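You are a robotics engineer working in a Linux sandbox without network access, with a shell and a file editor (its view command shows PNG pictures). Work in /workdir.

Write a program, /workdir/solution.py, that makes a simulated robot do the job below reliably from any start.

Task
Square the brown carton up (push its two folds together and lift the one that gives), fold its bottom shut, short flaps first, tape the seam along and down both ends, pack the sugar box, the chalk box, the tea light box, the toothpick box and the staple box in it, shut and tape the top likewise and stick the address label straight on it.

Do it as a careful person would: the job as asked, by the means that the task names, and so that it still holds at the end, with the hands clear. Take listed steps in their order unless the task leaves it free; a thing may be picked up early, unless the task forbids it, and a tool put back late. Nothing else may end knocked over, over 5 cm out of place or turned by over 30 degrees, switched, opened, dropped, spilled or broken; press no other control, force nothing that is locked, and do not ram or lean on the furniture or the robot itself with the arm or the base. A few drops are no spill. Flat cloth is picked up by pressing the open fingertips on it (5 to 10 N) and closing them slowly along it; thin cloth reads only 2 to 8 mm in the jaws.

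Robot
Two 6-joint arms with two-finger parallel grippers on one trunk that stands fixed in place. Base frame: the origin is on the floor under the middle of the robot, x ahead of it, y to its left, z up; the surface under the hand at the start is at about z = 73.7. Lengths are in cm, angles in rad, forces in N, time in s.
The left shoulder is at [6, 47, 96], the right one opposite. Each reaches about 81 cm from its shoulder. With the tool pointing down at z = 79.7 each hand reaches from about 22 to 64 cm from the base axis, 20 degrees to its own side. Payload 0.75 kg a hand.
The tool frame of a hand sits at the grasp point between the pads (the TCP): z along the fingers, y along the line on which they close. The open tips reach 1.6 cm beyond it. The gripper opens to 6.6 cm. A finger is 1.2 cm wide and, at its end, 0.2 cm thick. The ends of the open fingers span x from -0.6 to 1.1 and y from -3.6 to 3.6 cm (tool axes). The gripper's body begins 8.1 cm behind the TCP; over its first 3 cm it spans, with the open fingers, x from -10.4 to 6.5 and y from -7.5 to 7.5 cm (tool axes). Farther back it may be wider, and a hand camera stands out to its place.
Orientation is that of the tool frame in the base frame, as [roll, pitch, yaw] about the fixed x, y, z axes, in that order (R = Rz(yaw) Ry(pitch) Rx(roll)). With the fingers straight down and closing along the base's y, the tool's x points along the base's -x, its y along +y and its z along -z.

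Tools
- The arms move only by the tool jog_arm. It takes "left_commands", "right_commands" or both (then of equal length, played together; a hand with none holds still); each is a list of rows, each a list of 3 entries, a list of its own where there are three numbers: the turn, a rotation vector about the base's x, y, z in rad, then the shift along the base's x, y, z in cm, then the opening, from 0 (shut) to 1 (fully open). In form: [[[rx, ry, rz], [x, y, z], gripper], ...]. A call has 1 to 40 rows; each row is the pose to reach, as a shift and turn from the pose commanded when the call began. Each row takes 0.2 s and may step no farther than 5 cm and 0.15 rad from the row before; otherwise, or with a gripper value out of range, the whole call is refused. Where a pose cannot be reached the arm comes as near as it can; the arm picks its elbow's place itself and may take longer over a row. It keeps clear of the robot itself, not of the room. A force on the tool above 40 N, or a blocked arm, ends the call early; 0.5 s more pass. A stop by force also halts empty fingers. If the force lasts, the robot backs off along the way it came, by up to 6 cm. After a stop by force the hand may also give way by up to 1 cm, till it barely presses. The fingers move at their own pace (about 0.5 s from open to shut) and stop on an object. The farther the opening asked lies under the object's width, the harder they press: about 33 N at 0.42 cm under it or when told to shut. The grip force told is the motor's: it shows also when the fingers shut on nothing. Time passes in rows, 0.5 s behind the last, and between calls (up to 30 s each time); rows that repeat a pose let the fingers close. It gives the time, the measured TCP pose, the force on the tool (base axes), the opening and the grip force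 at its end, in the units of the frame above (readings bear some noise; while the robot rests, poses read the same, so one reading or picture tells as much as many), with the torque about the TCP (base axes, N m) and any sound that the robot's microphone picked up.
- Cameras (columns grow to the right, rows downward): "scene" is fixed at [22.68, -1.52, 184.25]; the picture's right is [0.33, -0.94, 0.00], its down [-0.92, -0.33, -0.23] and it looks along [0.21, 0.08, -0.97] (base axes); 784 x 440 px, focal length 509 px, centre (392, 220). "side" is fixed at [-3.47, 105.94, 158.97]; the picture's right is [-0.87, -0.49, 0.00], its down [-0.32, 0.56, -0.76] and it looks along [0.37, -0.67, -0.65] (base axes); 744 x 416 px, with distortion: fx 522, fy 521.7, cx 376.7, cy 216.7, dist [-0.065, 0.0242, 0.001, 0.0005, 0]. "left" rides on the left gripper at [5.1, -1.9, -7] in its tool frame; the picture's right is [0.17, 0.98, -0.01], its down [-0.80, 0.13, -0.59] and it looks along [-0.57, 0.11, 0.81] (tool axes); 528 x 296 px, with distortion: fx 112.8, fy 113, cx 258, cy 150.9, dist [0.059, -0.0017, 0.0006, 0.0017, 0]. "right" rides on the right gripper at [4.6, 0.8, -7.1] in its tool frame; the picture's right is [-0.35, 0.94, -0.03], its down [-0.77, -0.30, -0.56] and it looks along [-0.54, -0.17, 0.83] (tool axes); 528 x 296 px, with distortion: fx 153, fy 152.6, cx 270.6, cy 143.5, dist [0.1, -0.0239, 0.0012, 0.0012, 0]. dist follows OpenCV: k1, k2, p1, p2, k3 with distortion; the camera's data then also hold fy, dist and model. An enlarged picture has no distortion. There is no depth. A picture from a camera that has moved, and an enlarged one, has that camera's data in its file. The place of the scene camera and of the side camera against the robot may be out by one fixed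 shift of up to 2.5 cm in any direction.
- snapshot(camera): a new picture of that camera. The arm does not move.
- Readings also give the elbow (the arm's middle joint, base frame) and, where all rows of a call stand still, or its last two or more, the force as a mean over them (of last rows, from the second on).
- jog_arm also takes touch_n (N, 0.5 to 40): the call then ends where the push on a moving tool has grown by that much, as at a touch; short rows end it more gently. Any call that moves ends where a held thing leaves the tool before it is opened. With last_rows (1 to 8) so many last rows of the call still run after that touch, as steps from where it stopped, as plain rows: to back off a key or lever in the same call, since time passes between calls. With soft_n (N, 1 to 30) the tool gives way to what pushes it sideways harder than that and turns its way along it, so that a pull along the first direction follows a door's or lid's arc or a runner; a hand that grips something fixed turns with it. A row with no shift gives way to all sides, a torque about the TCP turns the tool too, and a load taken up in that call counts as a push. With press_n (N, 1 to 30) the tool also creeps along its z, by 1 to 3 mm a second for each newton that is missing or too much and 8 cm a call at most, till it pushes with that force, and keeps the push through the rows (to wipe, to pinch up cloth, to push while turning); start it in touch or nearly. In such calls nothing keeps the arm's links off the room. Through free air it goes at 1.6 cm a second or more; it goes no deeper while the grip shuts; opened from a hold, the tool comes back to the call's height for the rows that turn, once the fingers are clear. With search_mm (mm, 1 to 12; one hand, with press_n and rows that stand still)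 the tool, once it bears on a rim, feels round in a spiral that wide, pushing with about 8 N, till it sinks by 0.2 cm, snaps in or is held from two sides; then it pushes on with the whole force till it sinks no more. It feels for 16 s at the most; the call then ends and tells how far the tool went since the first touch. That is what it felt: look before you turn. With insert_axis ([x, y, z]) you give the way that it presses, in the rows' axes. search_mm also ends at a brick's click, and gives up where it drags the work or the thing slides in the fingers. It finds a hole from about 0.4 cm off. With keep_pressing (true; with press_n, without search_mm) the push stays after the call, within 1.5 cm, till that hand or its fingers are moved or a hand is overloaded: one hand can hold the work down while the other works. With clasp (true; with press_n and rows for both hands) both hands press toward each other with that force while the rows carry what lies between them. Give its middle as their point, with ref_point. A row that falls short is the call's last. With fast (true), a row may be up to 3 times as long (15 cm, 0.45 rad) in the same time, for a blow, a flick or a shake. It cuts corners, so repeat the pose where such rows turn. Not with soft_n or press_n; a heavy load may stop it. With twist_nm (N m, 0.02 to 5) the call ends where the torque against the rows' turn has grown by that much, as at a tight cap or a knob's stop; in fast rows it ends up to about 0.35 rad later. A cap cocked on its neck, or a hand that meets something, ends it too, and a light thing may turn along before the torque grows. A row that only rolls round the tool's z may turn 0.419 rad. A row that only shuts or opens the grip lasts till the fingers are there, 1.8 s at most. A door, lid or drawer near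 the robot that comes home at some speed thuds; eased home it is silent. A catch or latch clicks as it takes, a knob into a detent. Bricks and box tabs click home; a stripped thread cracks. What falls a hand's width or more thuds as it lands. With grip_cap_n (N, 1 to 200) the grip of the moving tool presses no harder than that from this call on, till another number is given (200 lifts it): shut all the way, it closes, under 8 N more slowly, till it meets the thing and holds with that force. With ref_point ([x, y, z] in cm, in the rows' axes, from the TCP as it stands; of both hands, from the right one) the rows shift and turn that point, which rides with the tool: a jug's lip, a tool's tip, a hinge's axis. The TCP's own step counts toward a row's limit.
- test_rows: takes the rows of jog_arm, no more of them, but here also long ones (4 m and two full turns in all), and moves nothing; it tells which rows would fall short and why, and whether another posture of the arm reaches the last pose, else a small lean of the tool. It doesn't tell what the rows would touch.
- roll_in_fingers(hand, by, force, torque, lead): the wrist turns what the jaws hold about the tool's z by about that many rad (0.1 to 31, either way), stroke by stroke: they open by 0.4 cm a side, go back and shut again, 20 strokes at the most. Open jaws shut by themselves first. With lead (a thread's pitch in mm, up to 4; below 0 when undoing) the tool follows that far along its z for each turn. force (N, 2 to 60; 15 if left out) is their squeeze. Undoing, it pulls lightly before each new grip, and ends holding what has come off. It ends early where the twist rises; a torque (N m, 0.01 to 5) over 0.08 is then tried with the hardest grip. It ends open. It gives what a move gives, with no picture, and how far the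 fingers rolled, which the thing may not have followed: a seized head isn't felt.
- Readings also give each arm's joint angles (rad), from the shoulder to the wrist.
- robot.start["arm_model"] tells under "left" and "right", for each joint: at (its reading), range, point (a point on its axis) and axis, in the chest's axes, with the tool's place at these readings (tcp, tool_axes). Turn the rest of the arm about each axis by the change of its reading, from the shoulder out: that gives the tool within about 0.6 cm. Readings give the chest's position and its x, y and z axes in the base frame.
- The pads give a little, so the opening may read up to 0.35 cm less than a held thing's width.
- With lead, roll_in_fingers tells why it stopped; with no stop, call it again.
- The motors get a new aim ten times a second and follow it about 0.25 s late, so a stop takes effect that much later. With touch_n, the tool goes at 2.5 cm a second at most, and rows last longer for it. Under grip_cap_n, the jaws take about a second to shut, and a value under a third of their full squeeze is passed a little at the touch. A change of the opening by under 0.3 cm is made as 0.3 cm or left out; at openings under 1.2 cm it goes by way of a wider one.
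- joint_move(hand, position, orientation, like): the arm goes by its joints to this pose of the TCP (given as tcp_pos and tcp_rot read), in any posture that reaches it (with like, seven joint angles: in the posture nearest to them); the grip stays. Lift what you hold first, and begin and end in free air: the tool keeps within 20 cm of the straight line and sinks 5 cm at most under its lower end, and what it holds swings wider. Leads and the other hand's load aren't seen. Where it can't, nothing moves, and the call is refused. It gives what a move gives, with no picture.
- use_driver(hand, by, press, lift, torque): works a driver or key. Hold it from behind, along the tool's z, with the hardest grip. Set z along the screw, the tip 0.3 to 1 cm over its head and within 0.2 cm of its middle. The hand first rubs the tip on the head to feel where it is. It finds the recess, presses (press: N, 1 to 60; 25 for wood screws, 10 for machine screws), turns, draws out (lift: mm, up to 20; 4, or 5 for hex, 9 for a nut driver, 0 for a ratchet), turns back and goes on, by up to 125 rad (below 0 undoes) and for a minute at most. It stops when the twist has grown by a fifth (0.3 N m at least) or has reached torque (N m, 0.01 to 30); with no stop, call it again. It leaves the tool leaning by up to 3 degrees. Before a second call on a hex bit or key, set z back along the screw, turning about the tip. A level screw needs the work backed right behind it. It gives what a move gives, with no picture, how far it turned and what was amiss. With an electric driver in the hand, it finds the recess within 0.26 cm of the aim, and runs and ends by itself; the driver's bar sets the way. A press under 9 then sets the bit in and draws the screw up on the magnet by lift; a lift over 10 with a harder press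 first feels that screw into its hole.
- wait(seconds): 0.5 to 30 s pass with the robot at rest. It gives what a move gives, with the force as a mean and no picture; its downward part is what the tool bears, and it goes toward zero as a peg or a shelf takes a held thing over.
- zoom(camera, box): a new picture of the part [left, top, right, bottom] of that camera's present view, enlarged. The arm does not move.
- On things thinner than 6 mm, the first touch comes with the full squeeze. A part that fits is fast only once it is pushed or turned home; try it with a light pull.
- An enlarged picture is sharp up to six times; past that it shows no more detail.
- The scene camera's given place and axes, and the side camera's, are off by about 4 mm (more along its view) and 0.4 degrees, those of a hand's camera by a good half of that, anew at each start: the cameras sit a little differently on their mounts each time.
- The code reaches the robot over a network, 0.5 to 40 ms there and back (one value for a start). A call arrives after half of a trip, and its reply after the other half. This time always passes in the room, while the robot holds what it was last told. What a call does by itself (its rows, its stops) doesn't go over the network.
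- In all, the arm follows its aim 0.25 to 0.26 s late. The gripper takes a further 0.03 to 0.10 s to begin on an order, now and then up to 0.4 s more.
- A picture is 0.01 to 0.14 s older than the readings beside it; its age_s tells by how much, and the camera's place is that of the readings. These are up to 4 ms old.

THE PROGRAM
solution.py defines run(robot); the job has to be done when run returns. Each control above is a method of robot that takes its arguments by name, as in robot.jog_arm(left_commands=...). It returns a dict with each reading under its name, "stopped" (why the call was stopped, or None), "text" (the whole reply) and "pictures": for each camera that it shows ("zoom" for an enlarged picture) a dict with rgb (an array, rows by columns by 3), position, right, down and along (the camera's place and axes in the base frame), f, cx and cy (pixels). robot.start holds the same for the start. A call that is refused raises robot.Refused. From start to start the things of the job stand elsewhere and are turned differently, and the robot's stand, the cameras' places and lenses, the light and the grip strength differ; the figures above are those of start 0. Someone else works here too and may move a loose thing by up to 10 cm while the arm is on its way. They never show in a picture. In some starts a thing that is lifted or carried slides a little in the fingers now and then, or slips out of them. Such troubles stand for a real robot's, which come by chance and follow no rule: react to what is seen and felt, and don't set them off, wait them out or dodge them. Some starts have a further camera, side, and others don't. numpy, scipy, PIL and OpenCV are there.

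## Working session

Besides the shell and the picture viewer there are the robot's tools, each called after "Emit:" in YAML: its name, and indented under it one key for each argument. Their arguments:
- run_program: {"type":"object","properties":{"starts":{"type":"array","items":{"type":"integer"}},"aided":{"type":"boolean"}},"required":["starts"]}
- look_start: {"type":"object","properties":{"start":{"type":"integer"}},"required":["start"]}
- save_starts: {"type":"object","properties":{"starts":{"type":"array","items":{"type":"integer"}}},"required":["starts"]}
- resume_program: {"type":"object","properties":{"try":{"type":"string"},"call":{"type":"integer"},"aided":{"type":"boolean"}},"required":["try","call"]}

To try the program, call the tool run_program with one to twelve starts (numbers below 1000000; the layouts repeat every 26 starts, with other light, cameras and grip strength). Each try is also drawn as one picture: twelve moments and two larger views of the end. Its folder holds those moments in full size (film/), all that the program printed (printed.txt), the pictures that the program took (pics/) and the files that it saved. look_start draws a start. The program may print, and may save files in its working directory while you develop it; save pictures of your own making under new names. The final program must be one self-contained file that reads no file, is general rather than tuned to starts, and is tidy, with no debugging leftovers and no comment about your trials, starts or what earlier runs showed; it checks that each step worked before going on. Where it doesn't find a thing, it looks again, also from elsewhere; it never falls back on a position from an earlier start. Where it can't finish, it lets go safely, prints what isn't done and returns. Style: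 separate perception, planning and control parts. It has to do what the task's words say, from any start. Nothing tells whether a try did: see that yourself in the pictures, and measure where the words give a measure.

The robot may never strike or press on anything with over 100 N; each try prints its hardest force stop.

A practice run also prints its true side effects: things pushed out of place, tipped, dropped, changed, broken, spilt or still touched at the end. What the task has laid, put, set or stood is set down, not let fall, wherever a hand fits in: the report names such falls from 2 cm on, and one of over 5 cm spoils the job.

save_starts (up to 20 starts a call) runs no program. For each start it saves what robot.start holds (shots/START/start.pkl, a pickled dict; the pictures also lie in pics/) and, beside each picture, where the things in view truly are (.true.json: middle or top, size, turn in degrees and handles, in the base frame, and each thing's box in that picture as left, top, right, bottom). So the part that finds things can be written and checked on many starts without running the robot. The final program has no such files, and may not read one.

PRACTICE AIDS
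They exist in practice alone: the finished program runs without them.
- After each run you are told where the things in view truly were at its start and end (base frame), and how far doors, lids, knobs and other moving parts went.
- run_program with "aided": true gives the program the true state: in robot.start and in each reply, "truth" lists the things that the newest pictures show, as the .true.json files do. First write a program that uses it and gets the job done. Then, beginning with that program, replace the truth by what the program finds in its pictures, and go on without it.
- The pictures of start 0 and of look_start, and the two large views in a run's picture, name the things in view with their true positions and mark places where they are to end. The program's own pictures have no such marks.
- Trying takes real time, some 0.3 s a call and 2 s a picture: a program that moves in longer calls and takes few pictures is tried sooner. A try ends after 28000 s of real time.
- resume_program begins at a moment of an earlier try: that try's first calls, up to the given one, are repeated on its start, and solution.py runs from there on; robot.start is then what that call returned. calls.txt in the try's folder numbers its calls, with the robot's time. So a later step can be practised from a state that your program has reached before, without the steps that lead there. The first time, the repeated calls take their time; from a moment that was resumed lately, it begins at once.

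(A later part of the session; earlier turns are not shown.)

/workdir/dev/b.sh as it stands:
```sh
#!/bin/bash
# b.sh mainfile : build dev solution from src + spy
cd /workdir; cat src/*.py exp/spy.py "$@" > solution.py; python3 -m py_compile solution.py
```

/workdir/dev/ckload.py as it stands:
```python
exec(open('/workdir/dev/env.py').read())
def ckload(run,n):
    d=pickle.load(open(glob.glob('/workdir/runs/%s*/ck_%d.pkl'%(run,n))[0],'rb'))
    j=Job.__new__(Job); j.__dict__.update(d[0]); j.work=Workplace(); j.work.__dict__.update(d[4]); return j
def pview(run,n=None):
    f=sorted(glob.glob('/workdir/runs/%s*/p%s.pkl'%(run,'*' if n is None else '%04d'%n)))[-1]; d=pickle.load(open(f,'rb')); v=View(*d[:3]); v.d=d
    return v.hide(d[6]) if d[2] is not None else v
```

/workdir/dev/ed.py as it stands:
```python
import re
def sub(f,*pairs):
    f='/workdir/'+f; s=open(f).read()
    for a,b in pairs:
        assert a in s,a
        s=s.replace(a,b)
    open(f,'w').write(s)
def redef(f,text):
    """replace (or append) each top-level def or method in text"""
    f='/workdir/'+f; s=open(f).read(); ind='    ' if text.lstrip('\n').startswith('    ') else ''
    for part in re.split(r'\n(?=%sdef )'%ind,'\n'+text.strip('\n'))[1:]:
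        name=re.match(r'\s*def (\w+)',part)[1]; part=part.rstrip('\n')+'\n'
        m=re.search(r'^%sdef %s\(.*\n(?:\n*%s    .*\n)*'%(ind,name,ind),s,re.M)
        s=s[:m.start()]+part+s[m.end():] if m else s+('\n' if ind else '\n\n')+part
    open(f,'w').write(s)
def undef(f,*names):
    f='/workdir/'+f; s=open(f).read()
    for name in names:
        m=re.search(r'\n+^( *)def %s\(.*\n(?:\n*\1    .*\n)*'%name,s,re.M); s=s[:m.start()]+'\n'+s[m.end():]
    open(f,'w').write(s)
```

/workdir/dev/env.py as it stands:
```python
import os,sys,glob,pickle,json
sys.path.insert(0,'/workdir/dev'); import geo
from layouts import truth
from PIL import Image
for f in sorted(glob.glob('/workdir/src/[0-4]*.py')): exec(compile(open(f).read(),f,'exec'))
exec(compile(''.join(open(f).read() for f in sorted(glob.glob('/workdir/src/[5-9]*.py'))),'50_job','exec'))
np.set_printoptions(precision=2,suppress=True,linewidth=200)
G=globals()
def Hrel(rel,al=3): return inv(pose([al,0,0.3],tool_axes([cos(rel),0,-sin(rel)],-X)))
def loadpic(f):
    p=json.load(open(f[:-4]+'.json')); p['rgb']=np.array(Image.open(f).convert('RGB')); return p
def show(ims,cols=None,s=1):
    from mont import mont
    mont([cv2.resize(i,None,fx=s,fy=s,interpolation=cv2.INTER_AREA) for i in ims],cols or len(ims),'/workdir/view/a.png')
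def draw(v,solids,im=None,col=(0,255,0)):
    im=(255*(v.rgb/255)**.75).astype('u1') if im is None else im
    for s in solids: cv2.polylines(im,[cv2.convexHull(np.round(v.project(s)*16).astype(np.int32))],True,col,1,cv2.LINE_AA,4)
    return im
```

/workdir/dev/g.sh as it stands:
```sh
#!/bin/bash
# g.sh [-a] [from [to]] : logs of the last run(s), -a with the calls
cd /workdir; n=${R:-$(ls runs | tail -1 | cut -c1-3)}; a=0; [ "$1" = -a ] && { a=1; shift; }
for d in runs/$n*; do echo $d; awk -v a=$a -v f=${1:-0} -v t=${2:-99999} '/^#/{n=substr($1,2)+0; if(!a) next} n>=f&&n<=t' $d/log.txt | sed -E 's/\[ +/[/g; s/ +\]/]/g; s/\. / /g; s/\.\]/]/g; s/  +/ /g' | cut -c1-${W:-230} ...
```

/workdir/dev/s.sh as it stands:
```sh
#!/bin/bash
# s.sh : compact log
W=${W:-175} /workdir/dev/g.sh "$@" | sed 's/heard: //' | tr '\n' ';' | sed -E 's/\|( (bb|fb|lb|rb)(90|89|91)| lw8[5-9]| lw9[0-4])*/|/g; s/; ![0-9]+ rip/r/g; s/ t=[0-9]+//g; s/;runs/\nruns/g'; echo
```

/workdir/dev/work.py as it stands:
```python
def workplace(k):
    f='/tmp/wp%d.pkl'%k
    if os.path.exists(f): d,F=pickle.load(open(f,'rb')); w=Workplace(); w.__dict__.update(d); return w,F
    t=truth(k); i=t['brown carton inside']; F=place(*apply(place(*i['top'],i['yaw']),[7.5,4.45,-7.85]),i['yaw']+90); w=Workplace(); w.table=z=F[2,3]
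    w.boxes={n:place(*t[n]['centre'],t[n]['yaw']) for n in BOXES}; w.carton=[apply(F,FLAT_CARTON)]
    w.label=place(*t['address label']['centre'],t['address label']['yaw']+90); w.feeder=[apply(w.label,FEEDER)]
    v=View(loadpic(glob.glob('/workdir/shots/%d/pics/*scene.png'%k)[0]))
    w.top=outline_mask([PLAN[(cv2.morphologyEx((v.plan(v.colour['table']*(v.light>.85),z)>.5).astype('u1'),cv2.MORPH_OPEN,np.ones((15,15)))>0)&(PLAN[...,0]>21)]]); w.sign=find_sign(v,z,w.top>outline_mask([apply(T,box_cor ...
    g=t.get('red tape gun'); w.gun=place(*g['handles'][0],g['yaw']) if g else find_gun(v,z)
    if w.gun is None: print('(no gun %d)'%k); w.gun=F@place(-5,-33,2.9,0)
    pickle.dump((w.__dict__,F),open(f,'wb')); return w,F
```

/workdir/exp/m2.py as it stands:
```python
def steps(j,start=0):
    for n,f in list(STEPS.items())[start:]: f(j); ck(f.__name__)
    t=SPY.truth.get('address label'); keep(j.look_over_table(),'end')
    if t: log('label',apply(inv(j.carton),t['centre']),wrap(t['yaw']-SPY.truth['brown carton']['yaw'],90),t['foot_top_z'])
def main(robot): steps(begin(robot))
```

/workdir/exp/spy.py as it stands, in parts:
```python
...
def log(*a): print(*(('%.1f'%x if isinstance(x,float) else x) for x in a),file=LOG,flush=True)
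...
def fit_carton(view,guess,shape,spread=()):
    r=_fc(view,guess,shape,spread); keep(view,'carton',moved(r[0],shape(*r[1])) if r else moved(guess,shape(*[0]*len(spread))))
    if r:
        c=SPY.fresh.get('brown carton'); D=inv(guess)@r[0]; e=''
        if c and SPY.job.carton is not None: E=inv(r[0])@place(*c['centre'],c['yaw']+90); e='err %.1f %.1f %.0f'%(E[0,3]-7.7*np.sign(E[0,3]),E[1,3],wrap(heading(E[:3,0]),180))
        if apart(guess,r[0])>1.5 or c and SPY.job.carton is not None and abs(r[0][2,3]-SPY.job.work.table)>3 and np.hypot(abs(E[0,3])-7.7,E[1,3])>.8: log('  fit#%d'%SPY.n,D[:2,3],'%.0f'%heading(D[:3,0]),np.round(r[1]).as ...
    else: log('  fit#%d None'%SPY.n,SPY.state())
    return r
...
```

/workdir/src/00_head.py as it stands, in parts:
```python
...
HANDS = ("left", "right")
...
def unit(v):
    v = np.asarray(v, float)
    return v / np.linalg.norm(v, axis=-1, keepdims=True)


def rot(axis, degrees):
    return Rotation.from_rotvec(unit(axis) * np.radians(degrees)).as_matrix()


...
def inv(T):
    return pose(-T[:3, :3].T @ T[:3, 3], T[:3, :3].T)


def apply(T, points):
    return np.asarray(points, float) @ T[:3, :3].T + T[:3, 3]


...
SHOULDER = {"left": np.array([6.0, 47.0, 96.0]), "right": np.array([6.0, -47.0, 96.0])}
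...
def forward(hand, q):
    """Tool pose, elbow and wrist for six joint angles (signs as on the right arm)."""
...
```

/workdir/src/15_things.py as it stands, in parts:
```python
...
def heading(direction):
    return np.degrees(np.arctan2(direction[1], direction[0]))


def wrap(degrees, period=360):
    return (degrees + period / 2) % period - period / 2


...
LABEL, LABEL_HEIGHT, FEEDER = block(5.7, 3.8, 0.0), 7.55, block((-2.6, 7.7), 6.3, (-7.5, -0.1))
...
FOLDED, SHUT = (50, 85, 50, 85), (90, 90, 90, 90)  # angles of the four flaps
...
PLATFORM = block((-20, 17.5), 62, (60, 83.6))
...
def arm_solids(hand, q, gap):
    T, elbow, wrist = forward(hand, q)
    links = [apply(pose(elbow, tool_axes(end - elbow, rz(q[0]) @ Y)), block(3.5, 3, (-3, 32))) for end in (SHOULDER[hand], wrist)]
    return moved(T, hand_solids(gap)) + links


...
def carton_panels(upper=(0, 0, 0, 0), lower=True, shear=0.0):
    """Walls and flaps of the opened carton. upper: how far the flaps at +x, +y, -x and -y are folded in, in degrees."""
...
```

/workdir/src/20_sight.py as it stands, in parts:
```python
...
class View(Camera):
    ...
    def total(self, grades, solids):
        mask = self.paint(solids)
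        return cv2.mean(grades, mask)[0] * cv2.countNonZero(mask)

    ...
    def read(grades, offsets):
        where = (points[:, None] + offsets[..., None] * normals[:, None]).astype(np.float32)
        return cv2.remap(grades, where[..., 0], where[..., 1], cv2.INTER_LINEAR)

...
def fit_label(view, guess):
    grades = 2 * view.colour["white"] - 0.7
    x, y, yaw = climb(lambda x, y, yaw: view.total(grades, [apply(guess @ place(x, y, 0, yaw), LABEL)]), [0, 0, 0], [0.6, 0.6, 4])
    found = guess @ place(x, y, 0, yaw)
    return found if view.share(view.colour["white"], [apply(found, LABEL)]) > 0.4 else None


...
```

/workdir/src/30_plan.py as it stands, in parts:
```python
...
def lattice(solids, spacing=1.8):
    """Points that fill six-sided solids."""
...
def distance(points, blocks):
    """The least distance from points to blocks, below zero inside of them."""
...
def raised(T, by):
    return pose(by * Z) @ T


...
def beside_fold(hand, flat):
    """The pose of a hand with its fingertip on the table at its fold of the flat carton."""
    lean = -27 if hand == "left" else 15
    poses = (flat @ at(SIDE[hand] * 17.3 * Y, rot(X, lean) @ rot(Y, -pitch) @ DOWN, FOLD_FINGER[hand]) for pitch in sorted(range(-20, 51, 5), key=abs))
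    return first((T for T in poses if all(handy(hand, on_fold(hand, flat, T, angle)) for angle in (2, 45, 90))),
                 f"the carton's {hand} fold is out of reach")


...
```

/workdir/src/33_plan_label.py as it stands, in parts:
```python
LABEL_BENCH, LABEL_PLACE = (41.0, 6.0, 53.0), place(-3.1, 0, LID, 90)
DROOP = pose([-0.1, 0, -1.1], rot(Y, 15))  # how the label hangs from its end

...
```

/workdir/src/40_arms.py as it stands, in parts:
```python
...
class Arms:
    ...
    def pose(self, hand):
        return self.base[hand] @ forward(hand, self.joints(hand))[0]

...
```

```bash
cd /workdir && dev/g.sh -a 605 622
```

```text
runs/105_start18
#607 r [37.2 0.2 86.3] e [-0 -0.1 0.1] F [-3 -4 5] o 0.0 R [13.1 -3.8 3.5] | L[36.5 4.1 85.5] 34 t12 C[44.6 10.8 79.2] 38
#608 l [33.2 7.8 90.2] e [-0.1 0 -0.2] F [0 0 1] o 0.0 | L[36.5 4.1 85.5] 34 t12 C[44.6 10.9 79.2] 38
#609 l [33.5 7.5 84.7] e [0.1 -0.2 0.3] F [0 1 6] o 0.0 | L[36.6 4 85.3] 35 t25 C[44.6 10.9 79.2] 38
#610 l [33.5 7.4 84.7] e [0.2 -0.3 0.4] F [0 1 13] o 0.0 | L[36.6 4 85.3] 35 t27 C[44.6 10.9 79.2] 38
#611 r [37.4 0.2 86.9] e [0.2 -0.1 0.1] F [2 3 -4] o 1.5 R [13.3 -3.9 4.3] | L[36.7 4.2 85.8] 35 t17 C[44.6 11.1 79.2] 39
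#612 r [35.1 -4.3 92.8] e [0.1 -0.1 -0] F [1 3 -4] o 1.5 R [8.7 -6.1 10.1] | L[36.8 3.9 84.4] 35 t0 C[44.6 11.1 79.2] 39
#613 r [10.2 -76.1 106.3] e [0.2 -0.1 0.3] F [0 -1 -2] o 1.5 R [-64.9 -43.1 11.1] | L[36.8 3.9 84.4] 35 t0 C[44.6 11.1 79.2] 39
#614 l [32.9 8.2 85.8] e [-0 0 -0.1] F [4 -4 -2] o 0.0 | L[36.8 4 84.4] 35 t0 C[44.6 11.1 79.2] 39
#615 l [32.9 8.2 84.6] e [-0 -0 0.5] F [-2 3 13] o 0.0 | L[36.8 3.9 84.4] 35 t0 C[44.6 11 79.2] 39
#616 l [34.1 6.8 85.8] e [0 0.1 -0.1] F [-4 5 0] o 0.0 | L[36.8 3.9 84.4] 35 t0 C[44.6 11 79.2] 39
#617 l [34.1 6.7 84.7] e [0.1 -0.1 0.5] F [-3 4 16] o 0.0 | L[36.9 3.8 84.4] 35 t0 C[44.7 10.9 79.2] 39
#618 l [35.3 5.3 85.8] e [0.2 0 -0.1] F [-4 4 1] o 0.0 | L[36.9 3.8 84.4] 35 t0 C[44.7 11 79.2] 39
#619 l [35.5 5.3 84.7] e [0.3 0 0.5] F [-1 2 14] o 0.0 | L[36.9 3.8 84.4] 35 t0 C[44.7 10.9 79.2] 39
#620 l [36.4 3.8 85.9] e [0.1 -0.1 0] F [-3 5 0] o 0.0 | L[36.9 3.8 84.4] 35 t0 C[44.7 10.9 79.2] 39
#621 l [36.5 3.9 84.7] e [0.1 0 0.5] F [-3 3 14] o 0.0 | L[36.9 3.8 84.4] 35 t0 C[44.7 10.9 79.2] 39
#622 l [37.5 2.6 85.8] e [0.1 0.2 -0.1] F [-4 4 1] o 0.0 | L[36.9 3.8 84.4] 35 t0 C[44.7 10.9 79.2] 39
```

```bash
cd /workdir && python3 - <<'E'
exec(open('dev/ckload.py').read())
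j=ckload('100',590)
v=pview('105',605); r=fit_carton(v,j.carton,lambda shear,*m:carton_panels(np.add(SHUT,m),False,shear),[4]+[25]*4); C=r[0]
print(heading(C[:3,0]),r[1],v.d[4]['brown carton']['yaw'])
v=pview('105',606); over=raised(C@LABEL_PLACE,7); s=fit_label(v,over@DROOP); print(heading(s[:3,1])-180,heading(s[:3,0])-90,v.d[4]['address label'])
a=draw(v,[apply(s,LABEL)])
v=pview('105',640); r=fit_carton(v,j.carton,lambda shear,*m:carton_panels(np.add(SHUT,m),False,shear),[4]+[25]*4); C=r[0]; print(heading(C[:3,0]),r[1])
v=pview('105',641); s=fit_label(v,C@LABEL_PLACE); print(heading(s[:3,0])-90)
b=draw(v,[apply(s,LABEL)]); show([a,cv2.resize(b,None,fx=a.shape[0]/b.shape[0],fy=a.shape[0]/b.shape[0])])
E
```

```text
37.61501884998391 [np.float64(3.510595787456423), np.float64(0.0), np.float64(0.0), np.float64(0.0), np.float64(0.0)] -52.0
-319.4254301875389 40.786636696428275 {'name': 'address label', 'centre': [36.2, 2.7, 90.3], 'size': [7.6, 11.4, 0.0], 'yaw': 37.0, 'tilt': 21, 'foot_top_z': [88.2, 92.3]}
36.35482442047326 [np.float64(3.3952794639937776), np.float64(0.0), np.float64(0.0), np.float64(0.0), np.float64(0.0)]
33.11255390328142
```

View /workdir/view/a.png

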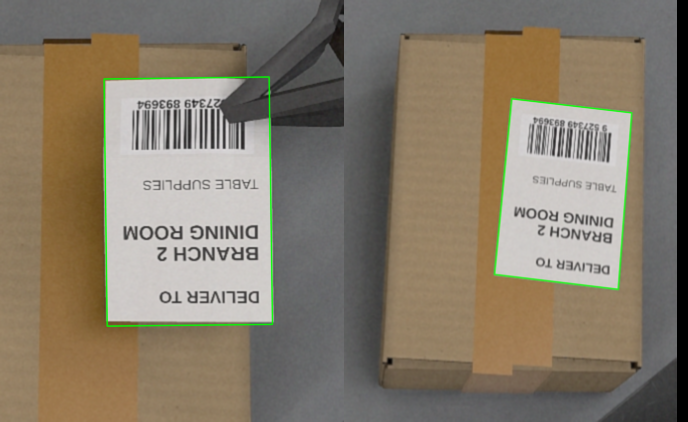

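```bash
cd /workdir && python3 - <<'E'
exec(open('dev/ckload.py').read())
j=ckload('100',590)
v=pview('105',605); C=fit_carton(v,j.carton,lambda shear,*m:carton_panels(np.add(SHUT,m),False,shear),[4]+[25]*4)[0]
v=pview('105',606); over=raised(C@LABEL_PLACE,7); print(apply(inv(over),v.position))
for d in (15,19,23):
  for r in (-8,0,5,10,15):
    s=fit_label(v,over@pose([-.1,0,-1.4],rot(X,r)@rot(Y,d))); 
    print(d,r,'%.1f %.1f %d'%(wrap(heading(s[:3,1])-180),heading(s[:3,0])-90,v.total(2*v.colour['white']-.7,[apply(s,LABEL)])),apply(inv(over),s[:3,3]),end=' | ')
  print()
E
```

```text
[ 25.02 -12.12  87.09]
15 -8 43.6 41.8 38464 [-0.86  0.86 -1.31] | 15 0 40.5 40.7 39552 [-0.84  0.88 -1.2 ] | 15 5 39.5 40.9 39818 [-0.82  0.83 -1.13] | 15 10 38.1 40.7 39840 [-0.87  0.81 -1.05] | 15 15 36.8 40.8 39725 [-0.76  0.79 -1.01] | 
19 -8 43.5 41.4 38548 [-0.81  0.81 -1.27] | 19 0 41.1 41.6 39560 [-0.8   0.86 -1.16] | 19 5 39.5 41.5 39795 [-0.78  0.83 -1.09] | 19 10 38.1 41.6 39811 [-0.74  0.81 -1.03] | 19 15 36.6 41.7 39680 [-0.72  0.79 -0.97] | 
23 -8 44.0 41.7 38663 [-0.79  0.81 -1.22] | 23 0 41.4 42.1 39679 [-0.76  0.83 -1.12] | 23 5 39.6 42.1 39883 [-0.76  0.82 -1.05] | 23 10 37.8 42.1 39926 [-0.76  0.79 -0.98] | 23 15 36.0 42.1 39779 [-0.71  0.78 -0.92] | 
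```

```bash
cd /workdir && python3 - <<'E'
exec(open('dev/ed.py').read())
sub('src/33_plan_label.py',("DROOP = pose([-0.1, 0, -1.1], rot(Y, 15))  # how the label hangs from its end","DROOP = pose([-0.2, 0, -1.4], rot(X, 11) @ rot(Y, 19))  # how the label hangs from its corner"))
E
dev/b.sh exp/m2.py
```

```text
(no output)
```

Emit:
run_program:
  starts: [3,8,21,16]
  aided: true

```text
start 3: the program ran to its end; ended at 226 s after 119 calls; force stops 0; side effects: none; picture: runs/106_start3/film.png
truly, at the start (base frame, cm): brown carton middle [39.0, 9.3, 74.0], turned -56.0 degrees; sugar box middle [34.4, 45.6, 75.7], turned -15.0 degrees; brown carton inside top [35.3, 6.8, 81.7], turned -56.0 degrees; chalk box middle [34.4, 27.1, 75.0], turned -79.0 degrees; tea light box middle [50.9, 36.8, 75.6], turned -113.0 degrees; toothpick box middle [47.9, 48.5, 75.6], turned -28.0 degrees; staple box middle [62.4, 36.9, 75.2], turned -117.0 degrees; address label middle [58.9, -36.9, 81.4], turned -78.0 degrees; brown carton front bottom flap middle [31.6, 4.4, 74.0], turned to 0.0 degrees (shut 90.0, open 0.0); brown carton back bottom flap middle [40.0, -8.1, 75.0], turned to 0.0 degrees (shut 90.0, open 0.0); brown carton left bottom flap middle [30.3, 7.1, 74.7], turned to 0.0 degrees (shut 90.0, open 0.0); brown carton back wall middle [47.4, -3.1, 75.0], turned to 178.0 degrees (shut 90.0, open 0.0); brown carton left wall middle [37.3, 11.8, 74.7], turned to 2.0 degrees (shut 90.0, open 0.0); brown carton front top flap middle [46.4, 14.3, 74.0], turned to 0.0 degrees (shut 90.0, open 0.0); brown carton back top flap middle [54.7, 1.9, 75.0], turned to 0.0 degrees (shut 90.0, open 0.0); brown carton left top flap middle [44.3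, 16.6, 74.7], turned to 0.0 degrees (shut 90.0, open 0.0)
truly, at the end (base frame, cm): brown carton middle [39.0, 9.3, 74.0], turned -56.0 degrees; sugar box middle [34.4, 45.6, 75.7], turned -15.0 degrees; brown carton inside top [35.3, 6.8, 81.7], turned -56.0 degrees; chalk box middle [35.5, 27.7, 75.0], turned -64.0 degrees; tea light box middle [50.9, 36.8, 75.6], turned -113.0 degrees; toothpick box middle [47.9, 48.5, 75.6], turned -28.0 degrees; staple box middle [62.4, 36.9, 75.2], turned -117.0 degrees; address label middle [58.9, -36.9, 81.4], turned -78.0 degrees; brown carton back wall middle [47.4, -3.1, 75.0], turned to 178.0 degrees (shut 90.0, open 0.0); brown carton back top flap middle [54.7, 1.9, 75.0], turned to 0.0 degrees (shut 90.0, open 0.0); brown carton back bottom flap middle [40.0, -8.1, 75.0], turned to 0.0 degrees (shut 90.0, open 0.0); brown carton left wall middle [37.3, 11.8, 74.7], turned to 2.0 degrees (shut 90.0, open 0.0); brown carton front top flap middle [46.3, 14.3, 74.0], turned to 0.0 degrees (shut 90.0, open 0.0); brown carton front bottom flap middle [31.6, 4.4, 74.0], turned to 0.0 degrees (shut 90.0, open 0.0); brown carton left top flap middle [44.3, 16.6, 74.7], turned to 0.0 degrees (shut 90.0, open 0.0); brown carton left bottom flap middle [30.3, 7.1, 74.7], turned to 0.0 degrees (shut 90.0, open 0.0)
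truly, parts that move: brown carton front bottom flap turns from 90 (shut) to 0 (open) degrees: 0 at the start, 0 to 0 on the way, 0 at the end; brown carton back bottom flap turns from 90 (shut) to 0 (open) degrees: 0 at the start, 0 to 0 on the way, 0 at the end; brown carton left bottom flap turns from 90 (shut) to 0 (open) degrees: 0 at the start, 0 to 0 on the way, 0 at the end; brown carton back wall turns from 90 (shut) to 0 (open) degrees: 178 at the start, 178 to 178 on the way, 178 at the end; brown carton left wall turns from 90 (shut) to 0 (open) degrees: 2 at the start, 2 to 2 on the way, 2 at the end; brown carton front top flap turns from 90 (shut) to 0 (open) degrees: 0 at the start, 0 to 0 on the way, 0 at the end; brown carton back top flap turns from 90 (shut) to 0 (open) degrees: 0 at the start, 0 to 0 on the way, 0 at the end; brown carton left top flap turns from 90 (shut) to 0 (open) degrees: 0 at the start, 0 to 0 on the way, 0 at the end

start 8: the program ran to its end; ended at 654 s after 306 calls; force stops 0; side effects: toothpicks was dropped, not set down; toothpick box was let fall 9 cm into its place; picture: runs/106_start8/film.png
truly, at the start (base frame, cm): brown carton middle [35.6, 12.9, 73.4], turned -95.0 degrees; sugar box middle [36.2, 35.0, 75.0], turned 71.0 degrees; brown carton inside top [31.1, 13.2, 81.0], turned -95.0 degrees; chalk box middle [64.1, 14.6, 74.3], turned -6.0 degrees; tea light box middle [54.4, 24.1, 74.9], turned -22.0 degrees; toothpick box middle [67.4, 27.3, 74.9], turned 80.0 degrees; staple box middle [48.9, 48.4, 74.5], turned 83.0 degrees; address label middle [35.0, -40.8, 80.7], turned -79.0 degrees; brown carton back bottom flap middle [25.5, -1.4, 74.3], turned to 0.0 degrees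 (shut 90.0, open 0.0); brown carton back wall middle [34.4, -2.1, 74.3], turned to 178.0 degrees (shut 90.0, open 0.0); brown carton front bottom flap middle [26.7, 13.6, 73.4], turned to 0.0 degrees (shut 90.0, open 0.0); brown carton back top flap middle [43.3, -2.8, 74.3], turned to 0.0 degrees (shut 90.0, open 0.0); brown carton left bottom flap middle [27.3, 16.5, 74.0], turned to 0.0 degrees (shut 90.0, open 0.0); brown carton left wall middle [35.8, 15.9, 74.0], turned to 2.0 degrees (shut 90.0, open 0.0); brown carton front top flap middle [44.4, 12.2, 73.4], turned to 0.0 degrees (shut 90.0, open 0.0); brown carton left top flap middle [44.3, 15.2, 74.0], turned to 0.0 degrees (shut 90.0, open 0.0)
truly, at the end (base frame, cm): brown carton middle [41.0, 5.8, 78.4], turned -46.0 degrees; sugar box middle [37.2, 40.9, 75.0], turned 169.0 degrees; brown carton inside top [35.5, 0.5, 74.0], turned -46.0 degrees; chalk box middle [64.1, 14.6, 74.3], turned -6.0 degrees; tea light box middle [54.4, 24.1, 74.9], turned -22.0 degrees; toothpick box middle [59.7, 30.2, 74.9], turned 84.0 degrees; staple box middle [48.9, 48.4, 74.5], turned 83.0 degrees; address label middle [35.0, -40.8, 80.7], turned -79.0 degrees; brown carton front top flap middle [41.1, 5.9, 87.3], turned to -1.3 degrees (shut 90.0, open 0.0); leaflet middle [78.9, 2.5, 86.5], turned -103.0 degrees; brown carton left top flap middle [28.2, 7.9, 86.9], turned to -1.2 degrees (shut 90.0, open 0.0); brown carton front bottom flap middle [38.3, 3.2, 73.4], turned to 90.1 degrees (shut 90.0, open 0.0); brown carton left wall middle [28.3, 7.9, 78.4], turned to 87.5 degrees (shut 90.0, open 0.0); brown carton right top flap middle [43.3, -7.4, 86.9], turned to -1.0 degrees (shut 90.0, open 0.0); brown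 carton left bottom flap middle [31.1, 5.3, 73.7], turned to 89.9 degrees (shut 90.0, open 0.0); brown carton right wall middle [43.2, -7.4, 78.4], turned to 87.5 degrees (shut 90.0, open 0.0)
truly, parts that move: brown carton back bottom flap turns from 90 (shut) to 0 (open) degrees: 0 at the start, -0.2 to 90.3 on the way, 90.2 at the end; brown carton back wall turns from 90 (shut) to 0 (open) degrees: 178 at the start, 45 to 178 on the way, 92.5 at the end; brown carton front bottom flap turns from 90 (shut) to 0 (open) degrees: 0 at the start, 0 to 90.3 on the way, 90.1 at the end; brown carton back top flap turns from 90 (shut) to 0 (open) degrees: 0 at the start, -90.7 to 1.4 on the way, -53 at the end; brown carton left bottom flap turns from 90 (shut) to 0 (open) degrees: 0 at the start, -13.9 to 130.4 on the way, 89.9 at the end; brown carton left wall turns from 90 (shut) to 0 (open) degrees: 2 at the start, 2 to 135 on the way, 87.5 at the end; brown carton front top flap turns from 90 (shut) to 0 (open) degrees: 0 at the start, -12.2 to 1.2 on the way, -1.3 at the end; brown carton left top flap turns from 90 (shut) to 0 (open) degrees: 0 at the start, -13 to 0.1 on the way, -1.2 at the end

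start 21: the program ran to its end; ended at 223 s after 106 calls; force stops 0; side effects: chalks is still touched; picture: runs/106_start21/film.png
truly, at the start (base frame, cm): sugar box middle [49.1, 11.1, 75.7], turned 82.0 degrees; brown carton inside top [45.0, -10.9, 81.7], turned -111.0 degrees; chalk box middle [58.6, 3.4, 75.0], turned -129.0 degrees; tea light box middle [44.2, 25.7, 75.6], turned 10.0 degrees; toothpick box middle [32.6, -6.5, 75.6], turned 31.0 degrees; staple box middle [53.4, 20.5, 75.2], turned -2.0 degrees; address label middle [36.5, -62.9, 81.4], turned -123.0 degrees; brown carton back bottom flap middle [35.4, -23.3, 75.0], turned to 0.0 degrees (shut 90.0, open 0.0); brown carton back wall middle [43.7, -26.5, 75.0], turned to 178.0 degrees (shut 90.0, open 0.0); brown carton left bottom flap middle [42.3, -6.6, 74.7], turned to 0.0 degrees (shut 90.0, open 0.0); brown carton front bottom flap middle [40.8, -9.3, 74.0], turned to 0.0 degrees (shut 90.0, open 0.0); brown carton left wall middle [50.2, -9.7, 74.7], turned to 2.0 degrees (shut 90.0, open 0.0); brown carton back top flap middle [51.9, -29.7, 75.0], turned to 0.0 degrees (shut 90.0, open 0.0); red tape gun middle [38.6, -46.0, 76.8], turned 31.0 degrees; brown carton front top flap middle [57.4, -15.7, 74.0], turned to 0.0 degrees (shut 90.0, open 0.0); brown carton left top flap middle [58.1, -12.8, 74.7], turned to 0.0 degrees (shut 90.0, open 0.0)
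truly, at the end (base frame, cm): brown carton middle [49.1, -12.5, 74.0], turned -111.0 degrees; sugar box middle [53.5, 32.4, 75.7], turned 134.0 degrees; brown carton inside top [45.0, -10.9, 81.7], turned -111.0 degrees; chalk box middle [52.8, 8.1, 79.3], turned -129.0 degrees; tea light box middle [44.2, 25.7, 75.6], turned 10.0 degrees; toothpick box middle [37.5, 34.8, 75.6], turned -111.0 degrees; staple box middle [53.4, 20.5, 75.2], turned -2.0 degrees; address label middle [36.5, -62.9, 81.4], turned -123.0 degrees; brown carton left wall middle [50.2, -9.7, 74.7], turned to 2.0 degrees (shut 90.0, open 0.0); brown carton left bottom flap middle [42.3, -6.6, 74.7], turned to 0.0 degrees (shut 90.0, open 0.0); brown carton front bottom flap middle [40.8, -9.3, 74.0], turned to 0.0 degrees (shut 90.0, open 0.0); brown carton left top flap middle [58.1, -12.8, 74.7], turned to 0.0 degrees (shut 90.0, open 0.0); brown carton front top flap middle [57.4, -15.7, 74.0], turned to 0.0 degrees (shut 90.0, open 0.0); leaflet middle [71.0, -23.8, 87.1], turned -103.0 degrees; brown carton back wall middle [43.7, -26.5, 75.0], turned to 178.0 degrees (shut 90.0, open 0.0); brown carton back bottom flap middle [35.4, -23.3, 75.0], turned to 0.0 degrees (shut 90.0, open 0.0)
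truly, parts that move: brown carton back bottom flap turns from 90 (shut) to 0 (open) degrees: 0 at the start, 0 to 0 on the way, 0 at the end; brown carton back wall turns from 90 (shut) to 0 (open) degrees: 178 at the start, 178 to 178 on the way, 178 at the end; brown carton left bottom flap turns from 90 (shut) to 0 (open) degrees: 0 at the start, 0 to 0 on the way, 0 at the end; brown carton front bottom flap turns from 90 (shut) to 0 (open) degrees: 0 at the start, 0 to 0 on the way, 0 at the end; brown carton left wall turns from 90 (shut) to 0 (open) degrees: 2 at the start, 2 to 2 on the way, 2 at the end; brown carton back top flap turns from 90 (shut) to 0 (open) degrees: 0 at the start, 0 to 0 on the way, 0 at the end; brown carton front top flap turns from 90 (shut) to 0 (open) degrees: 0 at the start, 0 to 0 on the way, 0 at the end; brown carton left top flap turns from 90 (shut) to 0 (open) degrees: 0 at the start, 0 to 0 on the way, 0 at the end

start 16: the program ran to its end; ended at 1117 s after 511 calls; force stops 0; side effects: branch carton front top is still touched; tape gun is still touched; picture: runs/106_start16/film.png
truly, at the start (base frame, cm): brown carton middle [47.4, 14.0, 74.8], turned -100.0 degrees; sugar box middle [67.3, 17.7, 76.4], turned 91.0 degrees; brown carton inside top [43.0, 14.7, 82.5], turned -100.0 degrees; chalk box middle [39.8, 37.4, 75.7], turned 96.0 degrees; tea light box middle [31.5, 13.1, 76.3], turned 86.0 degrees; toothpick box middle [34.0, 28.6, 76.3], turned -34.0 degrees; staple box middle [52.9, 45.8, 75.9], turned -88.0 degrees; address label middle [55.0, -39.7, 82.1], turned -110.0 degrees; brown carton back bottom flap middle [36.1, 0.6, 75.7], turned to 0.0 degrees (shut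 90.0, open 0.0); brown carton back wall middle [44.9, -0.8, 75.7], turned to 178.0 degrees (shut 90.0, open 0.0); brown carton left bottom flap middle [39.5, 18.3, 75.5], turned to 0.0 degrees (shut 90.0, open 0.0); brown carton back top flap middle [53.6, -2.3, 75.7], turned to 0.0 degrees (shut 90.0, open 0.0); brown carton front bottom flap middle [38.6, 15.4, 74.8], turned to 0.0 degrees (shut 90.0, open 0.0); brown carton left wall middle [47.9, 16.9, 75.5], turned to 2.0 degrees (shut 90.0, open 0.0); red tape gun middle [45.4, -24.2, 77.5], turned 10.0 degrees; brown carton front top flap middle [56.1, 12.5, 74.8], turned to 0.0 degrees (shut 90.0, open 0.0)
truly, at the end (base frame, cm): brown carton middle [52.6, -6.6, 79.9], turned -49.0 degrees; sugar box middle [46.2, -12.1, 76.8], turned 42.0 degrees; brown carton inside top [46.9, -11.6, 75.4], turned -49.0 degrees; chalk box middle [46.5, -11.8, 79.7], turned 41.0 degrees; tea light box middle [51.1, -17.4, 77.0], turned 40.0 degrees; toothpick box middle [41.5, -6.3, 77.1], turned -138.0 degrees; staple box middle [48.3, -10.6, 82.1], turned -142.0 degrees; address label middle [55.0, -39.7, 82.1], turned -110.0 degrees; brown carton front top flap middle [49.8, -9.1, 84.9], turned to 90.3 degrees (shut 90.0, open 0.0); brown carton left top flap middle [42.6, -6.6, 84.5], turned to 90.0 degrees (shut 90.0, open 0.0); red tape gun middle [30.3, 8.7, 87.1], turned -50.0 degrees; brown carton back top flap middle [44.3, -14.6, 84.9], turned to 90.3 degrees (shut 90.0, open 0.0); brown carton right top flap middle [51.5, -17.1, 84.5], turned to 90.0 degrees (shut 90.0, open 0.0); brown carton left wall middle [40.0, -3.8, 79.9], turned to 87.6 degrees (shut 90.0, open 0.0); brown carton front bottom flap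 middle [49.8, -9.1, 74.8], turned to 90.0 degrees (shut 90.0, open 0.0); brown carton left bottom flap middle [42.6, -6.6, 75.2], turned to 89.7 degrees (shut 90.0, open 0.0)
truly, parts that move: brown carton back bottom flap turns from 90 (shut) to 0 (open) degrees: 0 at the start, 0 to 90.3 on the way, 90 at the end; brown carton back wall turns from 90 (shut) to 0 (open) degrees: 178 at the start, 45 to 178 on the way, 92.4 at the end; brown carton left bottom flap turns from 90 (shut) to 0 (open) degrees: 0 at the start, -14.9 to 143.5 on the way, 89.7 at the end; brown carton back top flap turns from 90 (shut) to 0 (open) degrees: 0 at the start, -97.8 to 90.3 on the way, 90.3 at the end; brown carton front bottom flap turns from 90 (shut) to 0 (open) degrees: 0 at the start, 0 to 90.3 on the way, 90 at the end; brown carton left wall turns from 90 (shut) to 0 (open) degrees: 2 at the start, 2 to 135 on the way, 87.6 at the end; brown carton front top flap turns from 90 (shut) to 0 (open) degrees: 0 at the start, -12.8 to 90.3 on the way, 90.3 at the end; brown carton left top flap turns from 90 (shut) to 0 (open) degrees: 0 at the start, -12.9 to 132.6 on the way, 90 at the end
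```

```bash
cd /workdir; dev/s.sh
```

```text
runs/106_start16;CK calibrate 66; fit#114 [0.6 -4] 2 [2] | ;CK square_up 114;CK shut_bottom 160; held#181 [4.4 0 0] rel109 G[4.6 -0 -0.3] rel110rr; held#188 [4.4 0 0.1] rel109 G[4.6 -0.1 -0.4] rel109rrrrrrrrr; held#220 [4.4 0 -0] rel109 G[4.6 -0.1 -0.6] rel109rrr; !229 snap;CK tape_bottom 238; fit#262 [0.1 2.7] -2 [1 1 0 -6 4] err -0.5 -2.3 0 |; fit#275 [-0.6 -2] -2 [2 -1 -1 0 0] err -0.4 0.1 0 | ;SLID#287 toothpick box [0.4 -0.2 1];MOVED#333 sugar box [67.3 17.7 76.4] [59.9 18.9 76.4];CK fill 391;CK shut_top 427; held#459 [4.7 0 -0] rel109 G[4.8 0.1 -0.3] rel109rr; held#466 [4.5 0 0] rel109 G[4.9 -0.1 -0.5] rel109rrr;MOVED#482 sugar box [34.6 -0.2 76.8] [46.2 -12.1 76.8];MOVED#482 tea light box [39.7 -5.3 77] [51 -17.4 77];MOVED#482 toothpick box [29.7 5.4 77.1] [41.4 -6.3 77.1];MOVED#482 chalk box [35 0.1 79.7] [46.5 -11.8 79.7];MOVED#482 staple box [36.6 1.5 82.1] [48.3 -10.5 82.1]rrrr; held#505 [4.7 0 -0.1] rel109 G[4.6 -0.1 -0.6] rel109rrr; !510 right hand out of reach, approached as far as the arm can: row 2 (row 2: the arm would meet the robot's body; short by 0.3 cm and 0.0 rad) [-0.74, 1.01, 0.82, -0.92, 0.8;FAIL [('steps', 2139), ('tape_top', 2015), ('tape_seam', 1887), ('tape_second_half', 1789), ('roll', 1739), ('go', 1295), ('move', 1268)] <run_path>.FellShort: an arm fell sho
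runs/106_start21;CK calibrate 64;SLID#86 toothpick box [-0.6 0.3 0.2];MOVED#95 chalk box [58.6 3.4 75] [52.8 8.2 75];FAIL [('steps', 2139), ('square_up', 1562), ('open_carton', 1549), ('touch_folds', 1516), ('make_room', 1487), ('set_box_aside', 1469), ('free_spot', 804)] <run_path>.Halt: th
runs/106_start3;CK calibrate 65;SLID#86 chalk box [0.2 -0.3 -0.6];FAIL [('steps', 2139), ('square_up', 1568), ('check', 1331)] <run_path>.Halt: the carton did not open
runs/106_start8;CK calibrate 67; fit#110 [0.3 -2.2] -0 [3] | ;CK square_up 110; fit#156 [-0.3 -0.1] -1 [-3 2 0 5 0] err -0.5 0.7 -0 | ;CK shut_bottom 156; fit#157 [-0 0] -0 [-3 1 0 5 0] err -0.5 0.7 -0 | ; held#182 [5.3 0 0.1] rel106 G[4.9 0.5 -0.6] rel105rrr; held#189 [5.3 0 0.1] rel103 G[4.7 0.2 -0.7] rel102rrr; fit#206 [-0.1 0.1] 2 [-1 0 0 0 0] err -0.6 0.6 0 |rrrrr; held#223 [5.1 0 -0.2] rel104 G[4.5 0 -0.7] rel104rr; !232 snap;CK tape_bottom 240; fit#242 [-0.2 -0] 1 [-2 0 0 0 0] err -0.5 0.8 -1 |;MOVED#291 toothpick box [67.4 27.3 74.9] [60.1 29 74.9]; !305 stopped in row 6 (left hand): the held thing left the tool; the commanded pose is now the thud;FAIL [('steps', 2139), ('fill', 2007), ('pack', 1944), ('pack_box', 1917), ('travel', 1351), ('follow', 1244)] <run_path>.Halt: an arm was stopped on its way;
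```

```bash
cd /workdir && R=106_start3 W=200 dev/g.sh -a 66 112 | grep -v '^#[789][0-9] r'; R=106_start8 W=300 dev/g.sh -a 298 306 | sed 's/|.*//'
```

```text
runs/106_start3
#66 l [34.1 27.4 80.4] e [0.2 -0.1 0.1] F [0 0 2] o 6.6 | lw2 C[39 9.3 74] -56 0
#67 l [34 27.5 80.2] e [0 -0 -0.1] F [1 -1 2] o 6.6 | lw2 C[39 9.3 74] -56 0
#69 l [33.8 28 74.3] e [-0.1 0.2 0] F [1 -1 2] o 6.6 | lw2 C[39 9.3 74] -56 0
#70 l [33.8 28 74.3] e [-0.1 0.2 -0] F [0 -1 6] o 5.2 | lw2 C[39 9.3 74] -56 0
#71 l [33.9 28 78.7] e [-0 0.2 -0.1] F [0 -1 -5] o 5.2 | lw2 C[39 9.3 74] -56 0
#72 l [37.2 31.1 78.9] e [0.2 0.1 0.1] F [1 0 2] o 5.2 | lw2 C[39 9.3 74] -56 0
#73 l [37.1 31 74.4] e [0.1 0 0] F [1 -1 2] o 5.2 | lw2 C[39 9.3 74] -56 0
#74 l [37.1 31.1 74.4] e [0.1 0.1 -0] F [2 -1 1] o 6.5 | lw2 C[39 9.3 74] -56 0
#75 l [37.1 31.2 80.3] e [0.1 0.2 -0] F [0 0 -3] o 6.5 | lw2 C[39 9.3 74] -56 0
#78 l [9.7 76.1 106.3] e [-0.3 0.1 0.3] F [0 1 -3] o 6.5 r [10 -76 106.1] e [0 -0 0.1] F [0 -4 1] o 4.0 | C[39 9.3 74] -56 0
#83 l [39.4 25.7 81] e [-0.2 -0 0.2] F [0 0 3] o 0.0 r [51.3 -9 81.8] e [-0.3 0.3 0.2] F [-7 -5 0] o 6.6 | lw2 C[39 9.3 74] -56 0
#85 l [39.9 24.8 75.3] e [0.3 -0.9 0.9] F [-2 -3 11] o 0.0 r [51.3 -9.2 75.2] e [-0.4 0.1 -0.1] F [-4 -4 1] o 6.6 | lw2 C[39 9.3 74] -56 0
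SLID#86 chalk box [0.2 -0.3 -0.6]
#86 l [40 24.9 75.1] e [0.4 -0.9 1.1] F [-6 1 17] o 0.0 r [51.2 -9.3 75] e [-0.4 0.1 0.1] F [-10 -7 5] o 6.6 | lw2 C[39 9.3 74] -56 0
#88 l [40 24.9 75.1] e [0.4 -0.9 0.9] F [1 -3 5] o 0.0 r [51.2 -9.3 75.4] e [-0.5 0.1 -0.1] F [4 2 -3] o 6.6 | lw2 C[39 9.3 74] -56 0
#89 l [39.9 24.9 75.1] e [0.4 -0.8 0.7] F [3 -3 1] o 0.0 r [51.1 -9.3 75.9] e [-0.5 0.1 -0.1] F [0 1 -3] o 6.6 | lw2 C[39 9.3 74] -56 0
#90 l [39.9 24.9 75.1] e [0.4 -0.8 0.6] F [2 -3 1] o 0.0 | lw2 C[39 9.3 74] -56 0
#91 l [39.8 25.1 75.3] e [0.3 -0.7 0.6] F [3 -2 0] o 0.0 | lw2 C[39 9.3 74] -56 0
#92 l [33.1 17.7 75.2] e [0.1 -0.3 0.5] F [-2 2 2] o 0.0 r [50.7 -8.1 76.4] e [0.1 0.1 0.3] F [4 2 -1] o 6.6 | lw2 C[39 9.3 74] -56 0
#93 l [33.3 17.4 75.6] e [0.2 -0.3 0.4] F [0 0 -2] o 0.0 r [49.1 -6 76.8] e [-1.6 2.1 0.5] F [-5 -5 0] o 6.6 | lw2 C[39 9.3 74] -56 0
#94 l [33.7 16.1 76.4] e [0.6 -1.6 1.2] F [-1 0 -3] o 0.0 r [42.5 0.2 77.8] e [-8.2 8.2 0.6] F [4 4 -3] o 6.6 | lw2 C[39 9.3 74] -56 0
#95 l [33.8 16.1 76.4] e [0.6 -1.6 1.2] F [2 0 -3] o 0.0 r [42.9 -0.3 79.4] e [-7.6 7.5 0.4] F [3 4 -3] o 6.6 | lw2 C[39 9.3 74] -56 0
#96 l [33.9 16 76.6] e [0.8 -1.7 1.4] F [4 -3 -2] o 0.0 r [43.9 -1.2 81.5] e [-6.2 6 0.1] F [3 4 -2] o 6.6 | lw2 C[39 9.3 74] -56 0
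#97 l [33.8 16.5 76.3] e [0.6 -1.2 1.1] F [3 -2 -2] o 0.0 r [47.5 -4 83.8] e [-2.1 2.4 0.5] F [7 6 -2] o 6.6 | lw2 C[39 9.3 74] -56 0
#98 l [34.2 15.8 75.7] e [0.1 -0.4 0.3] F [-3 2 3] o 0.0 r [48.2 -4.9 85.6] e [-1.5 1.8 -0.1] F [2 2 -3] o 6.6 | lw2 C[39 9.3 74] -56 0
#99 l [35.7 13.6 75.7] e [0.1 -0.4 0.3] F [-2 1 3] o 0.0 r [48.6 -5.4 88.9] e [-1.1 1.2 0.2] F [2 1 -3] o 6.6 | lw2 C[39 9.3 74] -56 0
#100 l [37.3 11.2 75.8] e [0.1 -0.3 0.3] F [-3 3 4] o 0.0 r [48.2 -4.6 91.2] e [-1.1 1.3 0.2] F [6 4 -1] o 6.6 | lw2 C[39 9.3 74] -56 0
#101 l [39.1 8.6 75.8] e [0.1 -0.3 0.3] F [-3 2 2] o 0.0 r [47.8 -3.9 92.3] e [-0.6 0.8 0.6] F [-2 -2 -3] o 6.6 | lw2 C[39 9.3 74] -56 0
#102 r [47.3 -3.9 91.8] e [-1.1 0.8 0.1] F [-6 -4 -2] o 6.6 | lw2 C[39 9.3 74] -56 0
#103 r [47.4 -3.9 91.3] e [-1.1 0.8 -0.1] F [5 4 1] o 6.6 | lw2 C[39 9.3 74] -56 0
#104 r [47.4 -3.7 91.1] e [-1 1 0.1] F [5 2 2] o 6.6 | lw2 C[39 9.3 74] -56 0
#105 r [47.4 -3.7 90.8] e [-1 1 0.1] F [3 2 2] o 6.6 | lw2 C[39 9.3 74] -56 0
#106 r [47.4 -3.8 90.1] e [-1.1 0.9 -0.2] F [5 3 1] o 6.6 | lw2 C[39 9.3 74] -56 0
#107 r [47.3 -3.8 89.9] e [-1.1 0.9 -0] F [-8 -6 -2] o 6.6 | lw2 C[39 9.3 74] -56 0
#108 r [47.4 -3.7 89.7] e [-1.1 1 0.1] F [1 0 2] o 6.6 | lw2 C[39 9.3 74] -56 0
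#109 r [47.3 -3.8 88.9] e [-1.1 0.9 -0.3] F [1 1 1] o 6.6 | lw2 C[39 9.3 74] -56 0
#110 r [47.2 -3.8 88.3] e [-1.2 0.9 -0.6] F [-3 -2 0] o 6.6 | lw2 C[39 9.3 74] -56 0
#111 l [43.9 1.7 89.9] e [-0.1 -0 0] F [0 0 2] o 0.0 | lw2 C[39 9.3 74] -56 0
#112 l [43.9 1.6 89.6] e [-0.1 -0.1 0] F [1 0 2] o 0.0 | lw2 C[39 9.3 74] -56 0
runs/106_start8
#300 l [60.3 29.3 80.4] e [-0.1 0 0] F [-8 3 1] o 6.5 
#302 l [60.2 29.8 74.3] e [0 0.3 -0] F [1 0 2] o 6.5 
#303 l [60 29.9 74] e [-0.2 0.3 -0.3] F [-7 3 1] o 4.7 
#304 l [60.3 29.7 79] e [0.1 0.1 0.1] F [2 0 -3] o 4.7 
#305 l [57.2 28.3 92.1] e [22.8 28.1 -3.3] F [4 -1 2] o 0.0 
 !305 stopped in row 6 (left hand): the held thing left the tool; the commanded pose is now the heard: thud
#306 
FAIL [('steps', 2139), ('fill', 2007), ('pack', 1944), ('pack_box', 1917), ('travel', 1351), ('follow', 1244)] <run_path>.Halt: an arm was stopped on its way
```

```bash
cd /workdir && R=106_start16 W=420 dev/g.sh -a 503 511 | sed 's/|.*//'; python3 - <<'E'
exec(open('dev/ckload.py').read()); exec(open('dev/work.py').read())
import re
l=[l for l in open(glob.glob('runs/106_start16/log.txt')[0]) if 'out of reach' in l][0]
ql,qr=[np.array(eval(x)) for x in re.findall(r'\[[^\]]*\]',l)]
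L,Rr=arm_solids('left',ql,0),arm_solids('right',qr,2)
print([round(distance(lattice([s]),[PLATFORM]),1) for s in Rr]); print([round(distance(lattice([s]),L[2:]),1) for s in Rr]); print(forward('right',qr))
for k in range(26):
    w,F=workplace(k); o=[]
    for h in HANDS:
        T=beside_fold(h,F); o.append(abs(unit(np.cross(Z,T[:3,3]-SHOULDER[h]))@F[:3,1]))
    if min(o)<.6: print(k,np.array(o),end=';')
E
```

```text
runs/106_start16
#503 l [47.2 -8.5 85.3] e [-0.2 -0.1 -0.1] F [-2 0 11] o 0.0 
#504 l [47.2 -8.5 85.3] e [-0.2 -0.1 0.1] F [4 -2 15] o 0.0 
 held#505 [4.7 0 -0.1] rel109 G[4.6 -0.1 -0.6] rel109
#506 r [28.1 14 88.9] e [-0 -0.1 -0.4] F [0 -2 -1] o 2.2 
#507 r [29.2 13.3 88.5] e [0.9 -0.5 -0.8] F [-1 6 -3] o 2.2 
 !507 heard: rip
#508 r [29.2 13.3 87.3] e [0.7 -0.4 -0.3] F [-4 -2 -1] o 2.2 
 !508 heard: rip
#509 r [29.1 13.4 85.8] e [0.6 -0.3 -0.3] F [-5 -1 0] o 2.2 
 !509 heard: rip
#510 r [28.4 13.8 85.5] e [0.2 -0.3 -0.5] F [-1 -5 0] o 2.2 
 !510 right hand out of reach, approached as far as the arm can: row 2 (row 2: the arm would meet the robot's body; short by 0.3 cm and 0.0 rad) [-0.74, 1.01, 0.82, -0.92, 0.87, 0.31] [1.34, 0.82, 1.67, 0.27, -0.81, -1.72]
FAIL [('steps', 2139), ('tape_top', 2015), ('tape_seam', 1887), ('tape_second_half', 1789), ('roll', 1739), ('go', 1295), ('move', 1268)] <run_path>.FellShort: an arm fell short of its pose
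[np.float64(0.7), np.float64(4.3), np.float64(0.6), np.float64(-0.5), np.float64(1.0), np.float64(6.5), np.float64(1.0), np.float64(9.1), np.float64(1.2)]
[np.float64(17.9), np.float64(15.7), np.float64(15.6), np.float64(17.1), np.float64(19.7), np.float64(14.1), np.float64(19.4), np.float64(33.2), np.float64(20.6)]
(array([[ 0.91, -0.06,  0.41, 24.31],
       [-0.42, -0.11,  0.9 , 14.06],
       [-0.01, -0.99, -0.12, 85.76],
       [ 0.  ,  0.  ,  0.  ,  1.  ]]), array([ 11.95, -21.69, 112.11]), array([16.11, -3.98, 88.26]))
0 [0.58 0.87];3 [0.17 0.99];8 [0.84 0.52];14 [0.92 0.53];16 [0.95 0.56];18 [0.97 0.45];23 [0.29 0.94];
```

```bash
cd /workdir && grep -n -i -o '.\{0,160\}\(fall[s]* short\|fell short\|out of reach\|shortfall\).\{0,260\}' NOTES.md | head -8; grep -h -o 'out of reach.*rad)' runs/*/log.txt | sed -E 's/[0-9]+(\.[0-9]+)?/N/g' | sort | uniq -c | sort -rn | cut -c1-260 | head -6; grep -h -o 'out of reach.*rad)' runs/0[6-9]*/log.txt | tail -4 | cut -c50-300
```

```text
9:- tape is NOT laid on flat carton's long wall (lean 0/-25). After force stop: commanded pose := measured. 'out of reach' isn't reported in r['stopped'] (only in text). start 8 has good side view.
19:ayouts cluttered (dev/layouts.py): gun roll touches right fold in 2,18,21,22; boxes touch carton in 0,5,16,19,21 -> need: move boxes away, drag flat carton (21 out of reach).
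      8 out of reach, approached as far as the arm can: row N (row N: the arm can't take that pose from this posture; short by N cm and N rad)
      7 out of reach, approached as far as the arm can: row N (row N: joint N at its end (N is at the shoulder); short by N cm and N rad)
      3 out of reach, approached as far as the arm can: row N (row N: the arm would meet the robot's body; short by N cm and N rad)
      1 out of reach, approached as far as the arm can: row N (row N: the arm is stretched; short by N cm and N rad)
ow 2 (row 2: the arm would meet the robot's body; short by 0.8 cm and 0.017 rad)
ow 10 (row 10: joint 6 at its end (1 is at the shoulder); short by 0.6 cm and 0.07 rad)
ow 8 (row 8: the arm can't take that pose from this posture; short by 1.0 cm and 0.105 rad)
ow 5 (row 5: the arm would meet the robot's body; short by 0.6 cm and 0.0 rad)
```

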